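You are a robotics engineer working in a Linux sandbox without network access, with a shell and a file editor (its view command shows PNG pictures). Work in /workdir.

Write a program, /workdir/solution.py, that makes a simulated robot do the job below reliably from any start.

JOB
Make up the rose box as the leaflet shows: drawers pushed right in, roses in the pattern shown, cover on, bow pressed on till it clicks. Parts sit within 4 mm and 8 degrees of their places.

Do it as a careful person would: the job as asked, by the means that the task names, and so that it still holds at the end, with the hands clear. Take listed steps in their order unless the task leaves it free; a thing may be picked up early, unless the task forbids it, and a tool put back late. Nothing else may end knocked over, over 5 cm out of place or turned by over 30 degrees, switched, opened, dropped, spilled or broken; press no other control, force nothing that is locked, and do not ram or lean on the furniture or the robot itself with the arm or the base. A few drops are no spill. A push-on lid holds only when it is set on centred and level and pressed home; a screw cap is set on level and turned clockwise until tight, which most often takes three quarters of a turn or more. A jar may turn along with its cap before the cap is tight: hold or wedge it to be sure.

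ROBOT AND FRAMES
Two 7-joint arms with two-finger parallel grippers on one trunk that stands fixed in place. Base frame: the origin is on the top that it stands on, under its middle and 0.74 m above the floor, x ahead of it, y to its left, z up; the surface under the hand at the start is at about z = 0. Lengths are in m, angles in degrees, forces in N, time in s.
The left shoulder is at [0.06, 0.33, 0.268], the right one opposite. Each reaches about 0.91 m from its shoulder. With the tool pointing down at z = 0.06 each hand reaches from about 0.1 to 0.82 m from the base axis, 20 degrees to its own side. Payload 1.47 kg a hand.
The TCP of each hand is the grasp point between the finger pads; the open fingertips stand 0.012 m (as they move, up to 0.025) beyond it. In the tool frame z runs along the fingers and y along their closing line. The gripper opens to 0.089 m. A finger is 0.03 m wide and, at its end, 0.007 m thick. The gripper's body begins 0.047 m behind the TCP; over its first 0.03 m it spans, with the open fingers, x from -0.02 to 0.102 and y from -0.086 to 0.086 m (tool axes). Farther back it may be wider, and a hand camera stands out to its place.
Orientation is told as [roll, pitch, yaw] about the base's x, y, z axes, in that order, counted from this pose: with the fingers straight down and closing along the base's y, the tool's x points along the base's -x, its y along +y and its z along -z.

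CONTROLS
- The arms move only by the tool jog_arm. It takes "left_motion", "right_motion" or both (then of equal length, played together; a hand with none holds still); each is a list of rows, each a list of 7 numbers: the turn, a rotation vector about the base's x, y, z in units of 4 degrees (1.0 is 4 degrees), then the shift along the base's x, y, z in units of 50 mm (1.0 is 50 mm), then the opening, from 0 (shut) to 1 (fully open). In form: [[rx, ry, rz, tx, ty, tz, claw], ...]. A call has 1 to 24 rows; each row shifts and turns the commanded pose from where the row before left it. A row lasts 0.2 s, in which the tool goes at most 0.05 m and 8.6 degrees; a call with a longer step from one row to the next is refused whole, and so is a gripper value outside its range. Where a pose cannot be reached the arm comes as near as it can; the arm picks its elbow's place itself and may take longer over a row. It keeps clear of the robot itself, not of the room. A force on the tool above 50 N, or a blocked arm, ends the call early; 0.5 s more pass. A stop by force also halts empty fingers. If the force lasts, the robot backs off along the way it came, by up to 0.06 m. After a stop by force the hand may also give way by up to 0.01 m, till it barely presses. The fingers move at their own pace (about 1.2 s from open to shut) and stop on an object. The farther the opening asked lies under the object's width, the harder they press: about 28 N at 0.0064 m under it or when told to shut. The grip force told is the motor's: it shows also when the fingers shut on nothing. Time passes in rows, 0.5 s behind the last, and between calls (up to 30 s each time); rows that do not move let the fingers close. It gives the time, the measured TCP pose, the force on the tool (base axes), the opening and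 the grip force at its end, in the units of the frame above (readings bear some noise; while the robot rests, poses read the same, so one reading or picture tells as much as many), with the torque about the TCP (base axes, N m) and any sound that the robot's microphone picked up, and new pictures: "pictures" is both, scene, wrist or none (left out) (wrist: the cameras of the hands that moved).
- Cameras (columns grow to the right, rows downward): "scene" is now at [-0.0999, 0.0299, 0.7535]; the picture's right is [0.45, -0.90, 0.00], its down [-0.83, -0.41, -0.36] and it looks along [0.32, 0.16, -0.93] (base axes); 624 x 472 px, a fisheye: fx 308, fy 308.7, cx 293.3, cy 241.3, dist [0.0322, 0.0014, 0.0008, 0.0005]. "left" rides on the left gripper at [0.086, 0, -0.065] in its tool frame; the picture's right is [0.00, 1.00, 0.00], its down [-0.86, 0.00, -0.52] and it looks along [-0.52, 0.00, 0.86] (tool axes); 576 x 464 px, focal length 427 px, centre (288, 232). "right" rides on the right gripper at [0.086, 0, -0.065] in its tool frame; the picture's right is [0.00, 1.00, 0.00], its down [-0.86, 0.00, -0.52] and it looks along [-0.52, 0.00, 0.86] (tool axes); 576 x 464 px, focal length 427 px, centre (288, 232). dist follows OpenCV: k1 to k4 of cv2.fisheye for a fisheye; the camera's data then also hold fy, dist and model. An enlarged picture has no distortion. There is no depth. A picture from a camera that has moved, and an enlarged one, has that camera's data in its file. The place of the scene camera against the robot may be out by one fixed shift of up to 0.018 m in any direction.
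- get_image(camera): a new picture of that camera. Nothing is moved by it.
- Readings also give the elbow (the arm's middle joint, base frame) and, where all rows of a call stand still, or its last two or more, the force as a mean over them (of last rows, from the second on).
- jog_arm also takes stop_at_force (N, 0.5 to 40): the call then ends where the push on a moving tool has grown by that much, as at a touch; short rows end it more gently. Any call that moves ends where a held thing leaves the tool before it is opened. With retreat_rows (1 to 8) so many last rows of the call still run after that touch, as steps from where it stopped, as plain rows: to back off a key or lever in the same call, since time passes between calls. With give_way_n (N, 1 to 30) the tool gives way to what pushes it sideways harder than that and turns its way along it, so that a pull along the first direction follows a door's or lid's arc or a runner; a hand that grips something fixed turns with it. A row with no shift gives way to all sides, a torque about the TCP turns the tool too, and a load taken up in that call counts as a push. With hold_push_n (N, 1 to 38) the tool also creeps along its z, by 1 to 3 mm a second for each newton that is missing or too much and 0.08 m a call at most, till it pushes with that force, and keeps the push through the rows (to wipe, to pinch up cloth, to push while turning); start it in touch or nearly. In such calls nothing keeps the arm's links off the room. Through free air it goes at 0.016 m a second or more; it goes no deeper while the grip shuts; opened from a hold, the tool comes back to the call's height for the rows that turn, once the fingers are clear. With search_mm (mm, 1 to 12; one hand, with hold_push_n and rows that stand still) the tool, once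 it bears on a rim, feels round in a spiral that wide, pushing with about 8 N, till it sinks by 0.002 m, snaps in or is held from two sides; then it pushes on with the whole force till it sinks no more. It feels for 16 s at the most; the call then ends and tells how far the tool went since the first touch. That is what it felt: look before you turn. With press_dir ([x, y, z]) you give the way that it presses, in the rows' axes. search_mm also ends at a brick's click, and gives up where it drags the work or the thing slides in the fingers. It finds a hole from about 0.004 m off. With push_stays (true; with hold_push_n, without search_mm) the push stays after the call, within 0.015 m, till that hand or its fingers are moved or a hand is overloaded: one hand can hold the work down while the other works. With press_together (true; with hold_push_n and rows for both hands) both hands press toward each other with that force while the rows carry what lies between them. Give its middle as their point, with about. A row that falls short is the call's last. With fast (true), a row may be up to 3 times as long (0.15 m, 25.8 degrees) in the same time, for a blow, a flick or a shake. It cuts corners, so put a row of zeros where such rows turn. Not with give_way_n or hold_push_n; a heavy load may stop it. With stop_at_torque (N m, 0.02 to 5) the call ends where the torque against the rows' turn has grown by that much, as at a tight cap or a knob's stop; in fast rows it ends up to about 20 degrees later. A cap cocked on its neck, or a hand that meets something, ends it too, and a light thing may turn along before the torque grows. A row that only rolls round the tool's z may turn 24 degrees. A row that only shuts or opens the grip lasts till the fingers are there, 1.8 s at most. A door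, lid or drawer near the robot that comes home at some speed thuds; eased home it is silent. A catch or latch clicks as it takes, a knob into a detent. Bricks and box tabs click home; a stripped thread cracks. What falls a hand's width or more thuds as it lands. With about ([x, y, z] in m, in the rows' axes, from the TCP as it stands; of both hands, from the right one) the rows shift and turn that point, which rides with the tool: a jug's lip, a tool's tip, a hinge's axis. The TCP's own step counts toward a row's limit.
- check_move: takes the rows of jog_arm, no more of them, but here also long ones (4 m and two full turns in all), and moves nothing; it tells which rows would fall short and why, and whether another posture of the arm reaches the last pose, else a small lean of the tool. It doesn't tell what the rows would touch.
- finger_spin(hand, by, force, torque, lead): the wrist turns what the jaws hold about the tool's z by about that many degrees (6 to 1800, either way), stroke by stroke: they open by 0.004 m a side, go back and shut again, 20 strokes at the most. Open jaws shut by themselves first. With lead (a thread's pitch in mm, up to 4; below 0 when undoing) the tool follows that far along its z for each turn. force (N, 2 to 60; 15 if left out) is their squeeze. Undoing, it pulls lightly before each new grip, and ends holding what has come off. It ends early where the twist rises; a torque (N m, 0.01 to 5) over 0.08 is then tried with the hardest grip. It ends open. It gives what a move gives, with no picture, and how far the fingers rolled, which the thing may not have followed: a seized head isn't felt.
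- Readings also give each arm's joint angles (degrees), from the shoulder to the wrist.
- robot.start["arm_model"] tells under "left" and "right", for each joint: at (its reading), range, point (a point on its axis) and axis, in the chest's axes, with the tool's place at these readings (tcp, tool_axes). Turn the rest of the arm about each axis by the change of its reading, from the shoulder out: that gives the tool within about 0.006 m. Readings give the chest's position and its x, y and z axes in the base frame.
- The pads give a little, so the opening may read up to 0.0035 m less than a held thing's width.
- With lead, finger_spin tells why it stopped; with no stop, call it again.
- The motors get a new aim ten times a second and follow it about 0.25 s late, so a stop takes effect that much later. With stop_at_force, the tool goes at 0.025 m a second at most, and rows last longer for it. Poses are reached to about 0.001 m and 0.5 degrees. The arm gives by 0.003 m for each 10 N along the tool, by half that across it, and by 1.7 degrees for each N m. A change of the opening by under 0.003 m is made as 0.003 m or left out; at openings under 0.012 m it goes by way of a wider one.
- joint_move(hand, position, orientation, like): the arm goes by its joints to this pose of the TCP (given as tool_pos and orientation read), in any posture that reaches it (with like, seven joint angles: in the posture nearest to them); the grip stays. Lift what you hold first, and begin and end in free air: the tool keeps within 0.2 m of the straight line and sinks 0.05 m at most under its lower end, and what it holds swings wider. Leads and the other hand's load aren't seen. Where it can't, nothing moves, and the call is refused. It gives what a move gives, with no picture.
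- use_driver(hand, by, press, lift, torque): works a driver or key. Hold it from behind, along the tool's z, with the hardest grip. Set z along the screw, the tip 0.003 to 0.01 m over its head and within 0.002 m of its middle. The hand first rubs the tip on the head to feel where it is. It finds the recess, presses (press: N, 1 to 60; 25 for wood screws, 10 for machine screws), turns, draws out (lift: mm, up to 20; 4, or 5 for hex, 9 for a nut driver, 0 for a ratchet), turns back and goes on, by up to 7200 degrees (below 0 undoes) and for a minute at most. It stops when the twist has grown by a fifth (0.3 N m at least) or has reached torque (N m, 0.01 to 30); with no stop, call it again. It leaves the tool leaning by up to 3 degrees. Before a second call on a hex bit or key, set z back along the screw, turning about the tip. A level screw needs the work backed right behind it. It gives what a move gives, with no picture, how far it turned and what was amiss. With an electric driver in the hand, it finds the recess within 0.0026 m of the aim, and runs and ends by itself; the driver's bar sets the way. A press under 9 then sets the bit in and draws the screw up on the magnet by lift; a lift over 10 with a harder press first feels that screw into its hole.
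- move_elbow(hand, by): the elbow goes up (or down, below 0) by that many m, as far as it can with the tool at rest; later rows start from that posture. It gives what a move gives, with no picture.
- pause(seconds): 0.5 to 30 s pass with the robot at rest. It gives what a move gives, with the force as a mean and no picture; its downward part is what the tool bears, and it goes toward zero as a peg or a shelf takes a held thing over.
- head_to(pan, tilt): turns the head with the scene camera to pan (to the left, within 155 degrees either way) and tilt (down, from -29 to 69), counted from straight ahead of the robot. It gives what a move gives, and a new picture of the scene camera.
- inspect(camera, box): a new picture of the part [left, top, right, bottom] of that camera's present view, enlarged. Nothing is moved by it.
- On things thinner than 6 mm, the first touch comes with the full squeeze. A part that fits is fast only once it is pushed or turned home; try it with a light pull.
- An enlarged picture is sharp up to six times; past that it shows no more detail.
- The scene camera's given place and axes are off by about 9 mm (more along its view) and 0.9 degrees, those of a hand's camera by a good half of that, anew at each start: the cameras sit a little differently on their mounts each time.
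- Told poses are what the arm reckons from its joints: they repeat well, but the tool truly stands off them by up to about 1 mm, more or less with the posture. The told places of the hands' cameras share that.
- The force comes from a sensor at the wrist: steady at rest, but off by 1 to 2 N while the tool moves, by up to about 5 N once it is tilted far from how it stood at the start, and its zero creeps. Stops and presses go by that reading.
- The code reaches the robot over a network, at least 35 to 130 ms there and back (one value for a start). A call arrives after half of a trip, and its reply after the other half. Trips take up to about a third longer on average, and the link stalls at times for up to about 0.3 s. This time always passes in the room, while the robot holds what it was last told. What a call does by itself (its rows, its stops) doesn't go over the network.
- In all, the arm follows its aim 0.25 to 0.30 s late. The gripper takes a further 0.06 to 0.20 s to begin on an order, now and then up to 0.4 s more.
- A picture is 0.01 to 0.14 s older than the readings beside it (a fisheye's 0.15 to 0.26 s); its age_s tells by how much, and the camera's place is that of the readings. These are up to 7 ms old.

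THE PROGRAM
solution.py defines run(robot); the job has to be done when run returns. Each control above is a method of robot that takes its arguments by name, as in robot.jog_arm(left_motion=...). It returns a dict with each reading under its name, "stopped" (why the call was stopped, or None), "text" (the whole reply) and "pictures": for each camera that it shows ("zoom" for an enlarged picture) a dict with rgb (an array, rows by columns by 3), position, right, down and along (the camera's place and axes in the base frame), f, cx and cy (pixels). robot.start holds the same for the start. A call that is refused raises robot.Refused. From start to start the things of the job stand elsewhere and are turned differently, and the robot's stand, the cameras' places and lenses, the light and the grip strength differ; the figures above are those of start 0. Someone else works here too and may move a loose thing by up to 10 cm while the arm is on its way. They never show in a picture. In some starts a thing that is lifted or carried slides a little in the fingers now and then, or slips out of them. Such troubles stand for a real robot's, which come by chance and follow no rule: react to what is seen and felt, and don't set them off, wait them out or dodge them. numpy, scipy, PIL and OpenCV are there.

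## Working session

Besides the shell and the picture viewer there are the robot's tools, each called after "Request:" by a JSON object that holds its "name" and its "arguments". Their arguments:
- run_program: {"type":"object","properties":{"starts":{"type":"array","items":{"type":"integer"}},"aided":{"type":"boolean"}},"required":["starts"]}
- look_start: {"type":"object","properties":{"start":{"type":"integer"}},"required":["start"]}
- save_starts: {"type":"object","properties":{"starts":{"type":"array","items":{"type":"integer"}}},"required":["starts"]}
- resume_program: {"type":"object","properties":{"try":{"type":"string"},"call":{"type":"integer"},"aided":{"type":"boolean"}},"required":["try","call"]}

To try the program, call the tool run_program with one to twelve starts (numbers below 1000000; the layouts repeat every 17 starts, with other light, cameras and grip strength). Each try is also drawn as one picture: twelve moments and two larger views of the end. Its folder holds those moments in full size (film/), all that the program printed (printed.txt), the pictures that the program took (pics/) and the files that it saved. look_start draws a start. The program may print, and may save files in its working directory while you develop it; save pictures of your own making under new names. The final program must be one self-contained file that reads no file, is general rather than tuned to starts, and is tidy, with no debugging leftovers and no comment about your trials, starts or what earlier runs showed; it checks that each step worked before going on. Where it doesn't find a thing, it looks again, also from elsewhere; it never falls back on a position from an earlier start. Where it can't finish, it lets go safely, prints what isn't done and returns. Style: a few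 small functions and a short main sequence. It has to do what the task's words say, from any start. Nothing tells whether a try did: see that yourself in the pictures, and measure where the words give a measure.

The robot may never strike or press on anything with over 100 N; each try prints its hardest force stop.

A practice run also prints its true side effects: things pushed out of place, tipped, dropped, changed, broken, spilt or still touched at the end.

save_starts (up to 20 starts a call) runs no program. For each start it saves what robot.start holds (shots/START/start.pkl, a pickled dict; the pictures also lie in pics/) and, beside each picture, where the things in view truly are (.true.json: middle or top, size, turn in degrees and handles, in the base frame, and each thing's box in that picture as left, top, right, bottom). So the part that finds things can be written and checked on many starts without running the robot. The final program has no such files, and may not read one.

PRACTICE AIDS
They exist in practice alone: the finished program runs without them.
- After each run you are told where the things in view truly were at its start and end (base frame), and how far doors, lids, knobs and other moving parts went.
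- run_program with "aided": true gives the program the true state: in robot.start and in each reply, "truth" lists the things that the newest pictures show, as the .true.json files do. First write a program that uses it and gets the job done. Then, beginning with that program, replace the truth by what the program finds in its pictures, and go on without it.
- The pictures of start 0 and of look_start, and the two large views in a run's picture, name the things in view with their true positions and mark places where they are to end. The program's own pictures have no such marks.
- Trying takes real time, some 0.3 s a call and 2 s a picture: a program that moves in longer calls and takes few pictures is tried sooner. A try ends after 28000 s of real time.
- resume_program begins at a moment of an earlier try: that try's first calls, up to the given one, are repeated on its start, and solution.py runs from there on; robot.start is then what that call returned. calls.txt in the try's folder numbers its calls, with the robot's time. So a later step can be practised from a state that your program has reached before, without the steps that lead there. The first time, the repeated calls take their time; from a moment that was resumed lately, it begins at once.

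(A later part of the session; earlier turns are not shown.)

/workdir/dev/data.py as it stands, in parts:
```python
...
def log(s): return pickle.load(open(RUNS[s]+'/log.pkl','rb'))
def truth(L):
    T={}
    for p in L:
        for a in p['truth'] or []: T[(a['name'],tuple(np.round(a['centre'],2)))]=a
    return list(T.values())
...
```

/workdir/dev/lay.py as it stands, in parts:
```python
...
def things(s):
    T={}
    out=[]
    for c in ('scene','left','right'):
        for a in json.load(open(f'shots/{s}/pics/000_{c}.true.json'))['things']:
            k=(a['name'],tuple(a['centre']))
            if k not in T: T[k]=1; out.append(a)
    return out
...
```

```bash
cd /workdir && cat src/20_arm.py dev/data.py dev/v1.py dev/s1.py dev/mock.py
```

```text
# ---------------------------------------------------------------- arms

@dataclass(eq=False)
class Move:
    """A way to do a step: the arm travels to the first pose and jogs through the others."""
    arm: "Arm"
    poses: list
    cost: float = 0.0
    gap: float = FULL_GAP
    load: np.ndarray = field(default_factory=lambda: np.zeros((0, 4)))
    postures: np.ndarray = None


def best_move(options, ignore=(), worst=12.0):
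    """The cheapest of the moves in closeness to things and in posture, or None if all are too bad."""
    options = [move for move in options if all(norm(pos - SHOULDER[move.arm.side]) < 0.9 for pos, _ in move.poses)]
    if not options:
        return None
    table = options[0].arm.table
    solids = table.solids(ignore)
    for move in options:
        balls = np.r_[hand_balls(move.gap), move.load]
        balls = np.concatenate([placed(balls, *pose) for pose in move.poses])
        gaps = clearance(balls, solids)
        move.cost += 25 * (0.008 - gaps).clip(0).sum() + 300 * (-gaps).clip(0).sum() + table.clutter_cost(balls)
    best = None
    for move in sorted(options, key=lambda m: m.cost):
        if move.cost >= worst:
            break
        move.cost += move.arm.choose_postures(move, solids)
        if move.cost < worst:
            best, worst = move, move.cost
    return best


class Arm:
    """One arm with its hand and its camera."""

    def __init__(self, side, robot, readings, table):
        self.side, self.robot, self.readings, self.table = side, robot, readings, table
        self.other = None
        self.asked_gap = FULL_GAP
        self.load = np.zeros((0, 4))
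        self.home, self.resting = None, False
        self.camera = Camera(side, robot)

    pos = property(lambda self: np.array(self.readings[self.side + "_tool_pos"]))
    axes = property(lambda self: turn("xyz", *self.readings[self.side + "_orientation"]) @ tool_axes(0))
    joints = property(lambda self: np.array(self.readings[self.side + "_joint angles"]))
    gap = property(lambda self: self.readings[self.side + "_finger_gap"])
    force = property(lambda self: np.array(self.readings[self.side + "_ft_force"]))

    def call(self, control, **arguments):
        self.readings.update(getattr(self.robot, control)(**arguments))
        self.resting = False
        return self.readings["stopped"]

    def jog(self, pos=None, axes=None, step=0.04, rows=1, **options):
        """Goes straight to a pose; tells why it was stopped, if it was."""
        shift = np.zeros(3) if pos is None else pos - self.pos
        spin = np.zeros(3) if axes is None else Rotation.from_matrix(axes @ self.axes.T).as_rotvec(degrees=True)
        count = int(np.ceil(max(rows, norm(shift) / step, norm(spin) / 6)))
        row = [float(v) for v in (*spin / count / 4, *shift / count / 0.05, self.asked_gap / FULL_GAP)]
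        for done in range(0, count, 24):
            stopped = self.call("jog_arm", **{self.side + "_motion": [row] * min(24, count - done)}, **options)
            if stopped:
                return stopped
        return None

    def feel(self, pos, force=3.0, step=0.005):
        """Goes slowly toward pos; tells whether it touched something on the way."""
        return bool(self.jog(pos, step=step, stop_at_force=force))

    def set_gap(self, gap):
        """Asks the fingers for a gap and gives the one that they reach."""
        self.asked_gap = min(gap, FULL_GAP)
        self.jog()
        return self.gap

    def balls(self, joints):
        hand = placed(np.r_[hand_balls(self.gap), self.load], *forward(self.side, joints)[2:])
        return np.r_[arm_balls(self.side, joints)[0], hand[0]]

    def link_gaps(self, joints, solids, other_joints):
        """For rows of joint angles: the least room between the links and the room or the robot."""
        links = arm_balls(self.side, joints)
        hand = hand_balls(FULL_GAP)
        hand = placed(hand[hand[:, 3] > 0.01], *forward(self.side, joints)[2:])
        return np.min([clearance(links[:, 2:], solids).min(1),
                       ball_gaps(np.concatenate([links, hand], 1), self.other.balls(other_joints)) - 0.02,
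                       ball_gaps(hand, links[:, :3]) + 0.01,
                       ball_gaps(links[:, 5:], links[:, :2]) + 0.02], axis=0)

    def posture_cost(self, joints, solids):
        gaps = self.link_gaps(joints, solids, self.other.home.postures[0] if self.other.home else self.other.joints)
        limit = np.minimum(joints - JOINT_RANGE[0], JOINT_RANGE[1] - joints).min(1)
        elbow = forward(self.side, joints)[0]
        return (np.where(gaps < 0, np.inf, 25 * (0.04 - gaps).clip(0)) + 0.03 * (15 - limit).clip(0)
                + 4 * (0.57 - elbow[:, 2]) + 0.004 * abs(joints[:, [2, 4]]).sum(1) + 0.04 * (55 - joints[:, 3]).clip(0))

    def choose_postures(self, move, solids):
        """Ranks the postures to begin a move in, and gives the cost of the best."""
        later = None
        for pose in move.poses[::-1]:
            joints = inverse(self.side, *pose)
            if not len(joints):
                return np.inf
            cost = self.posture_cost(joints, solids)
            if later:
                change = abs(joints[:, None] - later[0][None]).max(2)
                cost = np.maximum(cost, (later[1] + 0.03 * (change - 35).clip(0)).min(1))
            later = joints, cost
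        cost = cost + 0.001 * abs(joints - self.joints).sum(1)
        order = np.argsort(cost)
        move.postures = joints[order[cost[order] < cost.min() + 1]][:40:3]
        return cost.min()

    def way_is_clear(self, start, end):
        joints = np.linspace(start, end, 17)
        solids = self.table.solids()
        hand = placed(np.r_[hand_balls(self.gap), self.load], *forward(self.side, joints)[2:])
        for gaps in (clearance(hand, solids).min(1) - 0.02, hand[..., 2].min(1) - 0.15,
                     self.link_gaps(joints, solids, self.other.joints) - 0.01):
            if gaps.min() < min(0, gaps[0], gaps[-1]) - 0.004:
                return False
        return True

    def swing(self, joints, pos, axes):
        """A move by the joints; tells whether the arm got there."""
        orientation = Rotation.from_matrix(axes @ tool_axes(0)).as_euler("xyz", degrees=True)
        try:
            return not self.call("joint_move", hand=self.side, position=pos.tolist(),
                                 orientation=orientation.tolist(), like=joints.tolist())
        except self.robot.Refused:
            return False

    def detours(self, goal):
        """High postures by way of which the goal can be reached."""
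        turns = [heading(forward(self.side, q)[2][0] - SHOULDER[self.side]) * JOINT_SIGN[self.side][0]
                 for q in (self.joints, goal)]
        for reach, base, roll in product(((-15, 110), (5, 75)), (np.mean(turns), *turns, 0), (self.joints[6], goal[6])):
            via = np.array([base, reach[0], 0, reach[1], 0, 180 - sum(reach), roll])
            if self.way_is_clear(self.joints, via) and self.way_is_clear(via, goal):
                yield via

    def travel(self, move):
        """Takes the arm through free air to the first pose of a move."""
        for _ in range(3):
            direct = [goal for goal in move.postures if self.way_is_clear(self.joints, goal)]
            if any(self.swing(goal, *move.poses[0]) for goal in direct[:2]):
                return
            via = next((via for goal in move.postures[:3] for via in self.detours(goal)), None)
            if via is None or not self.swing(via, *(part[0] for part in forward(self.side, via)[2:])):
                self.jog(self.pos + 0.06 * UP)
        raise Trouble(f"the {self.side} arm finds no free way")

    def choose_home(self):
        """Picks a place to rest: high, to the arm's own side and away from the box."""
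        outward = -JOINT_SIGN[self.side][0]
        options = []
        for angle, spin in product(range(-15, 91, 15), (45, 90)):
            pos = at_height(SHOULDER[self.side], 0.41) + turn("Z", outward * angle) @ [0.41, 0, 0]
            near = max(0, 0.6 - norm(pos[:2] - self.table.box.pos[:2])) if self.table.box else 0
            cost = 8 * near + abs(angle - (0 if self.side == "left" else 30)) / 60
            options.append(Move(self, [(pos, tool_axes(outward * (angle + spin)))], cost, self.gap, self.load))
        self.home, self.resting = best_move(options) or self.home, False

    def rest(self):
        if not self.resting:
            self.travel(self.home)
            self.resting = True


def begin(move, what):
    """Gets the other arm out of the way and the move's arm to its first pose; gives that arm."""
    if move is None:
        raise Trouble(f"no arm can {what}")
    move.arm.other.rest()
    move.arm.travel(move)
    return move.arm


def look_moves(arms, target, distance, elevations=(88, 72, 59), yaws=range(0, 360, 30)):
    """Moves that point a hand's camera at a target."""
    for arm, elevation, yaw in product(arms, elevations, yaws):
        axes = tool_axes(yaw, elevation - 90 + CAMERA_TILT)
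        eye = target - distance * turn("ZY", yaw, elevation)[:, 0]
        yield Move(arm, [(eye - axes @ CAMERA_PLACE, axes)], 0.03 * abs(elevation - elevations[0]), arm.gap, arm.load)
import pickle,glob,sys,numpy as np,cv2
sys.path.insert(0,'/workdir/dev')
from mont import montage
RUNS={int(d.split('start')[1]):d for d in sorted(glob.glob('/workdir/runs/014_start8')+glob.glob('/workdir/runs/015_*'))}
def log(s): return pickle.load(open(RUNS[s]+'/log.pkl','rb'))
def truth(L):
    T={}
    for p in L:
        for a in p['truth'] or []: T[(a['name'],tuple(np.round(a['centre'],2)))]=a
    return list(T.values())
def show(ims,cols,w,names=None):
    ims=[np.ascontiguousarray(np.clip(i if i.ndim==3 else np.dstack([i]*3),0,255).astype(np.uint8)[...,::-1]) for i in ims]
    cv2.imwrite('/workdir/tmp/a.png',montage(ims,cols,w,[str(n) for n in (names or range(len(ims)))]))
def load(*names):
    src=''.join(open(f).read() for f in sorted(glob.glob('/workdir/src/*.py')))
    open('/workdir/tmp/prog.py','w').write(src); sys.path.insert(0,'/workdir/tmp')
    import prog; return prog
import sys,time; sys.path.insert(0,'/workdir/dev')
from data import *
P=load(); from prog import *
NAME={'box':'rose box','drawer':'soap drawer','cover':'clear cover','bow':'dotted bow','rack':'rose carrier'}
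def hide_robot(v,st):
    for side in ('left','right'):
        q=np.array(st[side+'_joint angles']); links=arm_balls(side,q)[0]; hb=hand_balls(st[side+'_finger_gap'])
        hand=placed(hb,*[a[0] for a in forward(side,q)[2:]])
        chain=np.r_[[[*SHOULDER[side][:2],0,0.06]],links,hand[[4,3,0]]]
        for i in range(len(chain)-1): v.hide(chain[i:i+2])
        for s in (-1,1): v.hide(hand[(s*hb[:,1]>0)&(hb[:,0]<0.05)&(hb[:,2]>-0.06)])
def scene(L):
    v=View(Camera(),flatten([p for p in L if p['tag']=='tile'])); hide_robot(v,L[1]['st']); return v
def err(t,T,off=0):
    c=[a for a in T if NAME.get(t.kind,'soap rose')==a['name']]
    if not c: return f'{t.kind} {t.score:.2f} at {t.pos[:2].round(3)} {t.yaw:.0f}'
    pos=t.place([0,-0.0065,0]) if t.kind=='drawer' else t.place([0,0,-0.0148]) if t.kind in COLOURS else t.pos
    a=min(c,key=lambda a:norm(a['centre'][:2]-pos[:2]-off)); d=(pos[:2]+off-a['centre'][:2])*1000
    y='' if t.kind=='bow' else f" t{t.tilt:.0f}/{a['tilt']}" if t.kind in COLOURS else f" {wrap(t.yaw-a['yaw'],360 if t.kind=='drawer' else 180):.1f}"
    return f"{t.kind[:3]} {t.score:.2f} ({d[0]:.1f},{d[1]:.1f}{y})"
if __name__=='__main__':
  for s in sorted(RUNS):
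    L=log(s); T=truth(L); t0=time.time(); v=scene(L); out=[]
    mid=np.array([0.35,0.15,0])
    for kind,n in (('box',1),('cover',1),('drawer',3),('bow',2),('rack',1),('leaflet',1)):
        for t in find(v,kind,mid if kind!='leaflet' else np.array([0.55,0.15,0]),0.6,n): out.append(err(t,T) if kind!='leaflet' else f'leaf {t.score:.2f} {t.pos[:2].round(3)} {t.yaw:.1f}')
    print(s,f'{time.time()-t0:.1f}s',' '.join(out).replace('.0,',',').replace(' at ',' '))

import pickle
class Table:
    def __init__(s): s.box=None; s.fixed=list(STAND)+[Block(np.array([0,0,-0.5]),(3,3,0.5))]; s.things=[]
    def solids(s,ignore=()): return s.fixed+s.things
    def clutter_cost(s,b): return 0
class B: pass
def run(robot):
    log=[]
    try: body(robot,log)
    finally: pickle.dump(log,open('log.pkl','wb'))
def body(robot,log):
    table=Table(); rd=dict(robot.start)
    arms=[Arm(s,robot,rd,table) for s in ('left','right')]; L,R=arms; L.other,R.other=R,L
    T={}
    def pic(cam,tag,box=None):
        r=robot.get_image(camera=cam) if box is None else robot.inspect(camera=cam,box=box)
        p=dict(r['pictures'][cam if box is None else 'zoom']); p.update(cam=cam,tag=tag,truth=r.get('truth'),st={k:v for k,v in rd.items() if k not in('pictures','truth','arm_model')})
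        for a in r.get('truth') or []: T[(a['name'],tuple(a['centre']))]=a
        log.append(p); return p
    L.choose_home(); R.choose_home(); R.rest(); L.rest(); print(L.joints,R.joints,rd['time'])
    robot.head_to(pan=10,tilt=58); p=pic('scene','raw')
    ax=np.array([p['right'],p['down'],p['along']]).T
    for y in (-0.28,0.14,0.58):
        l=unit(np.array([0.36,y,0])-p['position'])@ax
        c=[p['cx'],p['cy']]+p['f']*np.arccos(l[2])*unit(l[:2])
        pic('scene','tile',[int(v) for v in np.r_[(c-145).clip(0),np.minimum(c+145,[623,471])]])
    get=lambda n:[a for a in T.values() if n in a['name']]
    c=lambda a,z: at_height(a['centre'],z)
    box=get('rose box')[0]; table.box=B(); table.box.pos=c(box,0); cover=get('cover')[0]
    wall=max(0.45,max(a['centre'][1] for a in get('soap rose'))+0.06, cover['centre'][1]+0.74)
    table.fixed+=[Block(np.array([0,wall+1,0]),(3,1,3)),Block(np.array([1.73,0,0]),(1,3,3)),Block(np.array([0.3,0,0]),(0.25,1,0.08)),
        Block(np.array([0.605,cover['centre'][1]+0.3,0.128]),(0.003,0.24,0.15),turn('Y',30))]
    L.choose_home(); R.choose_home()
    def look(arms_,t,d,tag,**kw):
        m=best_move(look_moves(arms_,t,d,**kw))
        if m is None: print('none',tag,t); return
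        t0=rd['time']; a=begin(m,'look'); pic(a.side,tag); d=abs(m.postures-a.joints).max(1).min(); d>8 and print(tag,a.side,round(m.cost,2),m.postures[0].round(),a.joints.round())
        return m
    for a in (R,L):
        a.resting=False
        m=look([a],c(box,0.074),0.25,'box')
        if m:
            y=heading(-m.poses[0][1][:,0])
            look([a],c(box,0.074),0.22,'box',yaws=[y+d for d in (90,120,150,-90,-120,-150,180)],elevations=(59,70))
            look([a],c(box,0.04),0.25,'side',yaws=[box['yaw']+90,box['yaw']+65,box['yaw']+115],elevations=(50,60))
        if a is R:
            for t in get('drawer'): look(arms,c(t,0.025),0.2,'drawer',elevations=(59,),yaws=[t['yaw']+90,t['yaw']-90])
            look(arms,c(cover,0.05),0.27,'cover',elevations=(65,))
            for t in get('bow'): look(arms,c(t,0.02),0.19,'bow',elevations=(59,))
    rs=get('soap rose'); rack=[t for t in rs if t['foot_top_z'][0]>0.004]
    for t in rack[::4]+[t for t in rs if t not in rack]:
        if t['tilt']>10:
            m=look(arms,c(t,0.03),0.2,'tipped')
            if m: look(arms,c(t,0.03),0.2,'tipped',elevations=(59,))
        else: look(arms,c(t,0.06),0.19,'rose',elevations=(59,45,72))
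    look([L],np.array([0.04,0,0.12]),0.33,'mast',elevations=(25,35),yaws=[-110,-130])
    look([L],np.array([0.2,min(wall-0.2,0.55),0.05]),0.4,'wide')
import pickle,sys,numpy as np,time
sys.path.insert(0,'/workdir'); sys.path.insert(0,'/workdir/dev')
from solution import *
from lay import things
class Rb:
    class Refused(Exception): pass
    def __init__(s,n):
        s.start=pickle.load(open(f'/workdir/shots/{n}/start.pkl','rb')); s.st=dict(s.start); s.T=things(n); s.st['stopped']=None
    def joint_move(s,hand,position,orientation,like):
        s.st[hand+'_joint angles']=like; s.st[hand+'_tool_pos']=position; s.st[hand+'_orientation']=orientation; s.st['time']+=1; return s.st
    def jog_arm(s,**k): print('JOG'); return s.st
    def head_to(s,**k): pass
    def get_image(s,camera): return dict(pictures=s.start['pictures'],truth=s.T)
    def inspect(s,camera,box): return dict(pictures={'zoom':s.start['pictures']['scene']},truth=s.T)
for n in sys.argv[1:]:
    t=time.time(); body(Rb(int(n)),[]); print(time.time()-t)
```

```bash
cd /workdir && cat dev/lay.py dev/mont.py dev/xlib.py dev/k.py; ls shots shots/0 shots/0/*; python3 -c "
import sys; sys.path.insert(0,'dev')
from data import *
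L=log(0)
print([ (p['cam'],p['tag'],p['rgb'].shape) for p in L])
for a in truth(L): print(a)
" | cut -c1-400
```

```text
import json,glob,numpy as np,cv2,pickle
def things(s):
    T={}
    out=[]
    for c in ('scene','left','right'):
        for a in json.load(open(f'shots/{s}/pics/000_{c}.true.json'))['things']:
            k=(a['name'],tuple(a['centre']))
            if k not in T: T[k]=1; out.append(a)
    return out
if __name__=='__main__':
    res=0.0028
    ims=[]
    for s in range(17):
        im=np.full((int(0.8/res),int(1.3/res),3),255,np.uint8)
        P=lambda x,y:(int((0.75-y)/res),int((0.72-x)/res))
        for c,r in (((0.06,0.33),0.065),((0.06,-0.33),0.065),((0,0),0.07)): cv2.circle(im,P(*c),int(r/res),(120,120,120),-1)
        n=0
        for a in things(s):
            c=np.array(a['centre'][:2]); y=np.radians(a['yaw']); R=np.array([[np.cos(y),-np.sin(y)],[np.sin(y),np.cos(y)]])
            col={'rose box':(0,120,0),'soap drawer':(200,0,200),'soap rose':(0,0,255),'clear cover':(255,100,0),'dotted bow':(0,200,220),'rose carrier':(0,80,140)}.get(a['name'],(0,0,0))
            if a['name']=='soap rose':
                n+=1
                cv2.circle(im,P(*c),int(0.02/res),col,-1 if a['tilt']>10 else 1)
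                if a['tilt']>10: cv2.putText(im,str(a['tilt']),P(*c),0,0.4,(0,0,0))
            elif a['name']=='dotted bow': cv2.circle(im,P(*c),int(0.036/res),col,2)
            else:
                q=[c+R@(np.array(a['size'][:2])/2*k) for k in ([1,1],[1,-1],[-1,-1],[-1,1])]
                cv2.polylines(im,[np.array([P(*v) for v in q])],True,col,2)
                if a['name']=='rose box':
                    for u in (-0.05,0.05):
                        q=[c+R@v for v in ([u-0.028,-0.081],[u+0.028,-0.081],[u+0.028,-0.2],[u-0.028,-0.2])]
                        cv2.polylines(im,[np.array([P(*v) for v in q])],True,(0,200,0),1)
                if a['name']=='soap drawer': cv2.line(im,P(*c),P(*(c+R@[0,-0.07])),col,1)
        cv2.putText(im,f'{s} n={n}',(5,20),0,0.7,(0,0,0),2); cv2.rectangle(im,(0,0),(im.shape[1]-1,im.shape[0]-1),(0,0,0))
        ims.append(im)
    ims.append(ims[0]*0+255)
    cv2.imwrite('tmp/a.png',np.vstack([np.hstack(ims[i:i+3]) for i in range(0,18,3)]))
import sys, cv2, numpy as np, glob
def montage(ims, cols, w=None, labels=None):
    w = w or ims[0].shape[1]
    ims=[cv2.resize(i,(w,int(i.shape[0]*w/i.shape[1])),interpolation=cv2.INTER_AREA if w<i.shape[1] else cv2.INTER_CUBIC) for i in ims]
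    H=max(i.shape[0] for i in ims)
    ims=[np.pad(i,((0,H-i.shape[0]),(0,0),(0,0))) for i in ims]
    if labels:
        for i,l in zip(ims,labels): cv2.putText(i,str(l),(3,14),0,0.45,(0,255,255),1)
    while len(ims)%cols: ims.append(np.zeros_like(ims[0]))
    return np.vstack([np.hstack(ims[i:i+cols]) for i in range(0,len(ims),cols)])
if __name__=='__main__':
    cols=int(sys.argv[1]); w=int(sys.argv[2]); fs=sys.argv[3:]
    cv2.imwrite('/workdir/tmp/a.png',montage([cv2.imread(f) for f in fs],cols,w,[f.split('/')[1][:14]+' '+f.split('/')[-1][:-4] for f in fs]))
import numpy as np, cv2, pickle, json, time
from scipy.spatial.transform import Rotation as Rot
R0 = np.diag([-1., 1., -1.])
def rot(axis, deg):
    a = np.asarray(axis, float); return Rot.from_rotvec(a/np.linalg.norm(a)*np.radians(deg)).as_matrix()
def toolR(yaw=0, pitch=0, roll=0):
    return Rot.from_euler('xyz', [roll, pitch, yaw], degrees=True).as_matrix() @ R0
CAM_T = np.array([0.086, 0, -0.065])
class X:
    def __init__(s, robot):
        s.robot = robot; s.st = dict(robot.start); s.grip = {'left':1,'right':1}; s.log=[]; s.cmd={}
        for h in s.grip: s.grip[h]=min(1,s.st[h+'_finger_gap']/0.0888)
    def upd(s, r):
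        s.st.update({k:v for k,v in r.items() if k!='pictures'}); return r
    def pos(s, h): return np.array(s.st[h+'_tool_pos'])
    def R(s, h):
        o = s.st[h+'_orientation']; return toolR(o[2], o[1], o[0])
    def rows(s, h, p, R=None, grip=None, step=0.045, ang=8):
        p0, Rc = s.cmd.get(h,(s.pos(h), s.R(h)))
        p = p0 if p is None else np.asarray(p,float)
        rv = np.zeros(3) if R is None else Rot.from_matrix(R @ Rc.T).as_rotvec(degrees=True)
        n = int(max(1, np.ceil(np.linalg.norm(p-p0)/step), np.ceil(np.linalg.norm(rv)/ang)))
        if grip is not None: s.grip[h]=grip
        s.cmd[h]=(p,Rc if R is None else R)
        return [[*map(float,rv/n/4), *map(float,(p-p0)/n/0.05), float(s.grip[h])]]*n
    def go(s, h, p=None, R=None, grip=None, step=0.045, ang=8, settle=0, v=True, **kw):
        rows = s.rows(h,p,R,grip,step,ang)+[[0]*6+[float(s.grip[h])]]*settle
        for i in range(0,len(rows),24):
            r = s.upd(s.robot.jog_arm(**{h+'_motion':rows[i:i+24]}, **kw))
            if r['stopped'] or 'hold_push_n' in kw or 'give_way_n' in kw: s.cmd.pop(h,None); break
        if v: s.say(h, r, p)
        return r
    def say(s,h,r,p=None):
        extra=[l[:230].replace("; the commanded pose now lies on the row's line, as far along as the tool got",'').replace('the force on the tool changed by as much as was asked','FORCE') for l in r['text'].split('\n') if not l.startswith(('left','right','chest','head','time'))]
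        print(f"t={r['time']} {h} pos={r[h+'_tool_pos']} o={r[h+'_orientation']} F={r[h+'_ft_force']} T={r[h+'_ft_torque']} gap={r[h+'_finger_gap']} gf={r[h+'_grasp_force']} {extra or ''}")
    def look(s, h, target, dist, yaw, elev):
        """camera looks at target from dist, heading yaw, elev deg below horizontal"""
        R = toolR(yaw, elev-59.0)
        d = rot([0,0,1],yaw) @ np.array([np.cos(np.radians(elev)),0,-np.sin(np.radians(elev))])
        c = np.asarray(target)-d*dist
        s.go(h, c-R@CAM_T, R, settle=1)
    def pic(s, cam, tag='', box=None):
        r = s.robot.get_image(camera=cam) if box is None else s.robot.inspect(camera=cam, box=box)
        p = dict(r['pictures'][cam if box is None else 'zoom'])
        p.update(tag=tag, cam=cam, truth=r.get('truth'))
        if cam!='scene': p.update(tp=s.pos(cam), tR=s.R(cam))
        s.log.append(p); return p
    def save(s, name='log.pkl'):
        pickle.dump(s.log, open(name,'wb'))
    def things(s, name):
        t=s.st['truth']; t=t['things'] if isinstance(t,dict) else t
        return [x for x in t if name in x['name']]

def rodr(a, t):
    K = np.array([[0,-a[2],a[1]],[a[2],0,-a[0]],[-a[1],a[0],0]])
    return np.eye(3)+np.sin(t)*K+(1-np.cos(t))*K@K
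class Kin:
    def __init__(s, start, h):
        m=start['arm_model'][h]; s.P=np.array(m['point'])+start['chest position']; s.A=np.array(m['axis']); s.A/=np.linalg.norm(s.A,axis=1)[:,None]
        s.tcp=np.array(m['tcp'])+start['chest position']; s.T=np.array(m['tool_axes']).T; s.at=np.array(m['at']); s.rng=np.array(m['range']); s.h=h
    def fk(s,q):
        R=np.eye(3); t=np.zeros(3); P=[];A=[]
        for p,a,d in zip(s.P,s.A,np.radians(q-s.at)):
            P.append(R@p+t); A.append(R@a); Q=rodr(a,d); t=R@(p-Q@p)+t; R=R@Q
        return R@s.tcp+t, R@s.T, np.array(P), np.array(A)
    def ik(s,p,R,q0,w=np.array([0.1,0.1,1,0.1,0.5,0.1,0.02]),pref=None,it=60):
        q=np.array(q0,float); pref=np.array([0,0,0,100,0,80,0.]) if pref is None else pref
        for i in range(it):
            pp,RR,P,A=s.fk(q)
            e=np.r_[p-pp,0.3*Rot.from_matrix(R@RR.T).as_rotvec()]
            J=np.vstack([np.cross(A,pp-P).T,0.3*A.T])
            Ji=J.T@np.linalg.inv(J@J.T+1e-4*np.eye(6))
            dq=Ji@e+(np.eye(7)-Ji@J)@(w*np.radians(pref-q))*(0.5 if i<it-8 else 0)
            dq=np.degrees(dq); dq*=min(1,25/np.abs(dq).max()); q+=dq
            for j in (0,2,4,6): q[j]=(q[j]+180)%360-180
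            q=np.clip(q,s.rng[:,0]-5,s.rng[:,1]+5)
        return q,np.linalg.norm(e)
def jm(x,h,p,R,like=None):
    k=Kin(x.robot.start,h); p=np.asarray(p,float)
    if like is None:
        sg=1 if h=='right' else -1
        hd=np.degrees(np.arctan2(p[1]-k.P[0][1],p[0]-k.P[0][0]))*sg
        like,e=k.ik(p,R,[hd,0,0,100,0,80,0])
    o=Rot.from_matrix(R@R0).as_euler('xyz',degrees=True)
    try:
        r=x.upd(x.robot.joint_move(hand=h,position=list(map(float,p)),orientation=list(map(float,o)),like=list(map(float,like))))
    except x.robot.Refused as ex:
        print('REFUSED',ex, np.round(like)); return None
    x.cmd[h]=(p,R)
    if np.linalg.norm(x.pos(h)-p)>0.003: x.say(h,r,p)
    return r

def tr(x,name,near=None,cam='scene'):
    t=x.robot.get_image(camera=cam)['truth']; t=[a for a in t if name in a['name']]
    if near is not None and t: t=[min(t,key=lambda a:np.linalg.norm(np.array(a['centre'][:2])-near[:2]))]
    for a in t: print('   TRUTH',a['name'],a['centre'],a['yaw'],a['tilt'],a['foot_top_z'])
    return t
def Rz(d): return rot([0,0,1],d)
def jlook(x,h,target,dist,yaw,elev):
    R = toolR(yaw, elev-59.0)
    d = rot([0,0,1],yaw) @ np.array([np.cos(np.radians(elev)),0,-np.sin(np.radians(elev))])
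    return jm(x,h,np.asarray(target)-d*dist-R@CAM_T,R)
import numpy as np
from scipy.spatial.transform import Rotation as Rot
SHOULDER = {"left": np.array([0.06, 0.33, 0.268]), "right": np.array([0.06, -0.33, 0.268])}
SIGN = {"left": np.array([-1, 1, -1, 1, -1, 1, -1]), "right": np.ones(7)}
UPPER, FORE, WRIST = np.array([0.0525, 0, 0.293]), np.array([-0.0775, 0, 0.3425]), np.array([-0.076, 0, 0.2468])
LIMITS = np.array([[-172, -113, -172, 0, -172, -92, -172], [172, 115, 172, 178, 172, 175, 172]])
def unit(v): return v/np.maximum(np.linalg.norm(v,axis=-1,keepdims=True),1e-12)
def turn(axes, *angles):
    a=np.stack(np.broadcast_arrays(*angles),-1)
    return Rot.from_euler(axes,a,degrees=True).as_matrix()
def forward(hand,q):
    q=np.atleast_2d(q)*SIGN[hand]
    R3=turn('ZYZ',*q[:,:3].T); R4=R3@turn('Y',q[:,3]); R6=R4@turn('ZY',*q[:,4:6].T)
    E=SHOULDER[hand]+R3@UPPER; W=E+R4@FORE
    return E,W,W+R6@WRIST,R6@turn('Z',q[:,6]+180)
def inverse(hand,pos,R,q7):
    q7=np.repeat(q7,2); side=np.resize([1,-1],len(q7))
    R6=R@turn('Z',180-q7*SIGN[hand][6])
    w=pos-R6@WRIST-SHOULDER[hand]; u=unit(w); n=R6[:,:,1]
    a,b=np.linalg.norm(UPPER),np.linalg.norm(FORE)
    bend=((w*w).sum(1)-a*a-b*b)/(2*a*b)
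    q4=np.degrees(np.arccos(bend.clip(-1,1))+np.arctan2(*UPPER[::2])-np.arctan2(*FORE[::2]))
    gamma=np.degrees(np.arctan2(*(UPPER+turn('Y',q4)@FORE).T[::2]))
    un=(u*n).sum(1); across=n-un[:,None]*u
    c=-un/np.tan(np.radians(q4-gamma))/np.maximum(np.linalg.norm(across,axis=1),1e-9)
    v=c[:,None]*unit(across)+(side*np.sqrt((1-c*c).clip(0)))[:,None]*np.cross(u,unit(across))
    R3=np.stack([unit(v),np.cross(u,unit(v)),u],-1)@turn('Y',-gamma)
    M=(R3@turn('Y',q4)).transpose(0,2,1)@R6
    q=np.c_[np.degrees(np.c_[np.arctan2(R3[:,1,2],R3[:,0,2]),np.arccos(R3[:,2,2].clip(-1,1)),np.arctan2(R3[:,2,1],-R3[:,2,0])]),q4,np.degrees(np.arctan2(-M[:,0,1],M[:,1,1])),np.degrees(np.arctan2(-M[:,2,0],M[:,2,2])),q7*SIGN[hand][6]]
    q=q[(abs(bend)<1)&(abs(c)<1)]
    q=np.r_[q,q*[1,-1,1,1,1,1,1]+[180,0,180,0,0,0,0]]*SIGN[hand]
    q=(q+181)%360-181; q[:,3]%=360
    return q[((q>LIMITS[0])&(q<LIMITS[1])).all(1)]
def jm2(x,h,p,R,wall=0.46,v=False):
    p=np.asarray(p,float); Q=inverse(h,p,R,np.arange(-171,172,1.)); q0=np.array(x.st[h+'_joint angles'])
    if not len(Q): print('NO IK',h,p); return None
    E,W,_,_=forward(h,Q)
    c=0.002*abs(Q-q0).max(1)+0.004*(abs(Q[:,2])+abs(Q[:,4]))-2*E[:,2]+20*(np.maximum(E[:,1],W[:,1])+0.1-wall).clip(0)
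    q=Q[c.argmin()]; r=jm(x,h,p,R,like=q)
    if r and (v or abs(q-r[h+'_joint angles']).max()>5): print('like',q.round(),'got',np.round(r[h+'_joint angles']))
    return r
def jl2(x,h,target,dist,yaw,elev):
    R = toolR(yaw, elev-59.0)
    d = rot([0,0,1],yaw) @ np.array([np.cos(np.radians(elev)),0,-np.sin(np.radians(elev))])
    return jm2(x,h,np.asarray(target)-d*dist-R@CAM_T,R)
shots/0/start.pkl

shots:
0
1
10
11
12
13
14
15
16
2
3
4
5
6
7
8
9

shots/0:
pics
start.pkl

shots/0/pics:
000_left.json
000_left.png
000_left.true.json
000_right.json
000_right.png
000_right.true.json
000_scene.json
000_scene.png
000_scene.true.json
[('scene', 'raw', (472, 624, 3)), ('scene', 'tile', (624, 624, 3)), ('scene', 'tile', (624, 624, 3)), ('scene', 'tile', (624, 624, 3)), ('right', 'box', (464, 576, 3)), ('right', 'box', (464, 576, 3)), ('right', 'side', (464, 576, 3)), ('right', 'drawer', (464, 576, 3)), ('right', 'drawer', (464, 576, 3)), ('right', 'cover', (464, 576, 3)), ('left', 'box', (464, 576, 3)), ('left', 'box', (464, 576
{'name': 'rose box', 'centre': [0.251, -0.096, 0.037], 'size': [0.212, 0.162, 0.074], 'yaw': 9.0, 'tilt': 0, 'foot_top_z': [0.0, 0.074]}
{'name': 'soap drawer', 'centre': [0.429, -0.133, 0.015], 'size': [0.056, 0.113, 0.029], 'yaw': -175.0, 'tilt': 0, 'foot_top_z': [0.0, 0.029]}
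{'name': 'soap drawer', 'centre': [0.508, -0.317, 0.015], 'size': [0.056, 0.113, 0.029], 'yaw': -174.0, 'tilt': 0, 'foot_top_z': [0.0, 0.029]}
{'name': 'soap rose', 'centre': [0.392, 0.299, 0.031], 'size': [0.04, 0.04, 0.062], 'yaw': 35.0, 'tilt': 0, 'foot_top_z': [0.0, 0.063]}
{'name': 'soap rose', 'centre': [0.34, 0.134, 0.038], 'size': [0.04, 0.04, 0.062], 'yaw': -95.0, 'tilt': 0, 'foot_top_z': [0.007, 0.07]}
{'name': 'soap rose', 'centre': [0.335, 0.076, 0.038], 'size': [0.04, 0.04, 0.062], 'yaw': -95.0, 'tilt': 0, 'foot_top_z': [0.007, 0.07]}
{'name': 'soap rose', 'centre': [0.288, 0.197, 0.038], 'size': [0.04, 0.04, 0.062], 'yaw': -95.0, 'tilt': 0, 'foot_top_z': [0.007, 0.07]}
{'name': 'soap rose', 'centre': [0.283, 0.14, 0.038], 'size': [0.04, 0.04, 0.062], 'yaw': -95.0, 'tilt': 0, 'foot_top_z': [0.007, 0.07]}
{'name': 'soap rose', 'centre': [0.277, 0.082, 0.038], 'size': [0.04, 0.04, 0.062], 'yaw': -95.0, 'tilt': 0, 'foot_top_z': [0.007, 0.07]}
{'name': 'soap rose', 'centre': [0.239, 0.381, 0.016], 'size': [0.04, 0.04, 0.062], 'yaw': -13.0, 'tilt': 80, 'foot_top_z': [-0.012, 0.045]}
{'name': 'soap rose', 'centre': [0.225, 0.145, 0.038], 'size': [0.04, 0.04, 0.062], 'yaw': -95.0, 'tilt': 0, 'foot_top_z': [0.007, 0.07]}
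{'name': 'soap rose', 'centre': [0.219, 0.087, 0.038], 'size': [0.04, 0.04, 0.062], 'yaw': -95.0, 'tilt': 0, 'foot_top_z': [0.007, 0.07]}
{'name': 'soap rose', 'centre': [0.306, 0.283, 0.031], 'size': [0.04, 0.04, 0.062], 'yaw': -19.0, 'tilt': 0, 'foot_top_z': [0.0, 0.063]}
{'name': 'soap rose', 'centre': [0.167, 0.15, 0.038], 'size': [0.04, 0.04, 0.062], 'yaw': -95.0, 'tilt': 0, 'foot_top_z': [0.007, 0.07]}
{'name': 'soap rose', 'centre': [0.162, 0.093, 0.038], 'size': [0.04, 0.04, 0.062], 'yaw': -95.0, 'tilt': 0, 'foot_top_z': [0.007, 0.07]}
{'name': 'clear cover', 'centre': [0.302, -0.296, 0.037], 'size': [0.212, 0.162, 0.074], 'yaw': -1.0, 'tilt': 0, 'foot_top_z': [0.0, 0.074]}
```

View /workdir/start0/pics/000_scene.png

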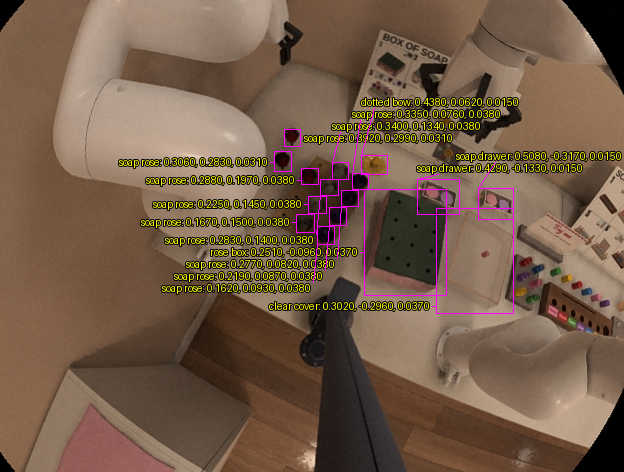

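```bash
cd /workdir && python3 dev/lay.py && python3 -c "
import sys; sys.path.insert(0,'dev')
from lay import *
for s in range(17):
    T=things(s)
    f=lambda n:[(a['centre'][0],a['centre'][1],a['yaw']) for a in T if n in a['name']]
    print(s,'box',f('rose box'),'cov',f('cover'),'dr',f('drawer'),'rack',f('carrier'),'bow',[b[:2] for b in f('bow')])
"
```

```text
0 box [(0.251, -0.096, 9.0)] cov [(0.302, -0.296, -1.0)] dr [(0.429, -0.133, -175.0), (0.508, -0.317, -174.0)] rack [] bow [(0.438, 0.062)]
1 box [(0.255, -0.076, 147.0)] cov [(0.322, -0.302, 0.0)] dr [(0.451, -0.103, 165.0), (0.522, -0.332, 170.0)] rack [] bow []
2 box [(0.311, -0.097, -89.0)] cov [(0.329, -0.316, 2.0)] dr [(0.493, -0.175, -180.0), (0.528, -0.34, -178.0)] rack [] bow []
3 box [(0.303, -0.075, -92.0)] cov [(0.338, -0.306, -1.0)] dr [(0.474, -0.119, -167.0), (0.52, -0.313, 142.0)] rack [] bow []
4 box [(0.319, 0.126, -98.0)] cov [(0.309, -0.101, -5.0)] dr [(0.459, 0.078, 178.0), (0.517, -0.13, 159.0)] rack [(0.377, 0.35, -91.0)] bow [(0.48, 0.215)]
5 box [(0.28, 0.317, -92.0)] cov [(0.25, 0.086, 1.0)] dr [(0.416, 0.139, 176.0), (0.557, 0.073, -163.0)] rack [] bow [(0.438, 0.364)]
6 box [(0.256, -0.053, -93.0)] cov [(0.291, -0.309, -1.0)] dr [(0.43, -0.129, -170.0), (0.607, -0.296, 141.0)] rack [] bow []
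7 box [(0.296, 0.344, 11.0)] cov [(0.225, 0.108, -9.0)] dr [(0.486, 0.244, 170.0), (0.426, 0.084, -174.0)] rack [] bow [(0.475, 0.384)]
8 box [(0.278, 0.307, 7.0)] cov [(0.242, 0.102, -5.0)] dr [(0.419, 0.111, 175.0), (0.498, 0.081, -180.0)] rack [] bow [(0.467, 0.305)]
9 box [(0.286, -0.088, 84.0)] cov [(0.335, -0.303, 0.0)] dr [(0.458, -0.119, -171.0), (0.551, -0.321, 100.0)] rack [] bow []
10 box [(0.21, -0.044, 176.0)] cov [(0.27, -0.255, -177.0)] dr [(0.459, -0.124, 50.0), (0.462, -0.268, 154.0)] rack [] bow []
11 box [(0.289, -0.066, -91.0)] cov [(0.316, -0.302, 8.0)] dr [(0.486, -0.163, 171.0), (0.526, -0.309, 149.0)] rack [] bow []
12 box [(0.309, -0.08, -91.0)] cov [(0.302, -0.305, 169.0)] dr [(0.483, -0.133, 172.0), (0.559, -0.308, 91.0)] rack [] bow []
13 box [(0.292, -0.07, 84.0)] cov [(0.327, -0.311, -6.0)] dr [(0.462, -0.143, -65.0), (0.537, -0.325, 35.0)] rack [] bow []
14 box [(0.248, -0.077, -98.0)] cov [(0.323, -0.317, 1.0)] dr [(0.414, -0.141, 11.0), (0.516, -0.28, -176.0)] rack [] bow []
15 box [(0.326, 0.238, -88.0)] cov [(0.216, 0.008, -8.0)] dr [(0.484, 0.134, -8.0), (0.459, -0.021, -165.0)] rack [(0.366, 0.45, -91.0)] bow [(0.482, 0.301)]
16 box [(0.328, -0.081, -88.0)] cov [(0.311, -0.314, 0.0)] dr [(0.478, -0.109, -176.0), (0.517, -0.306, 160.0)] rack [] bow []
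```

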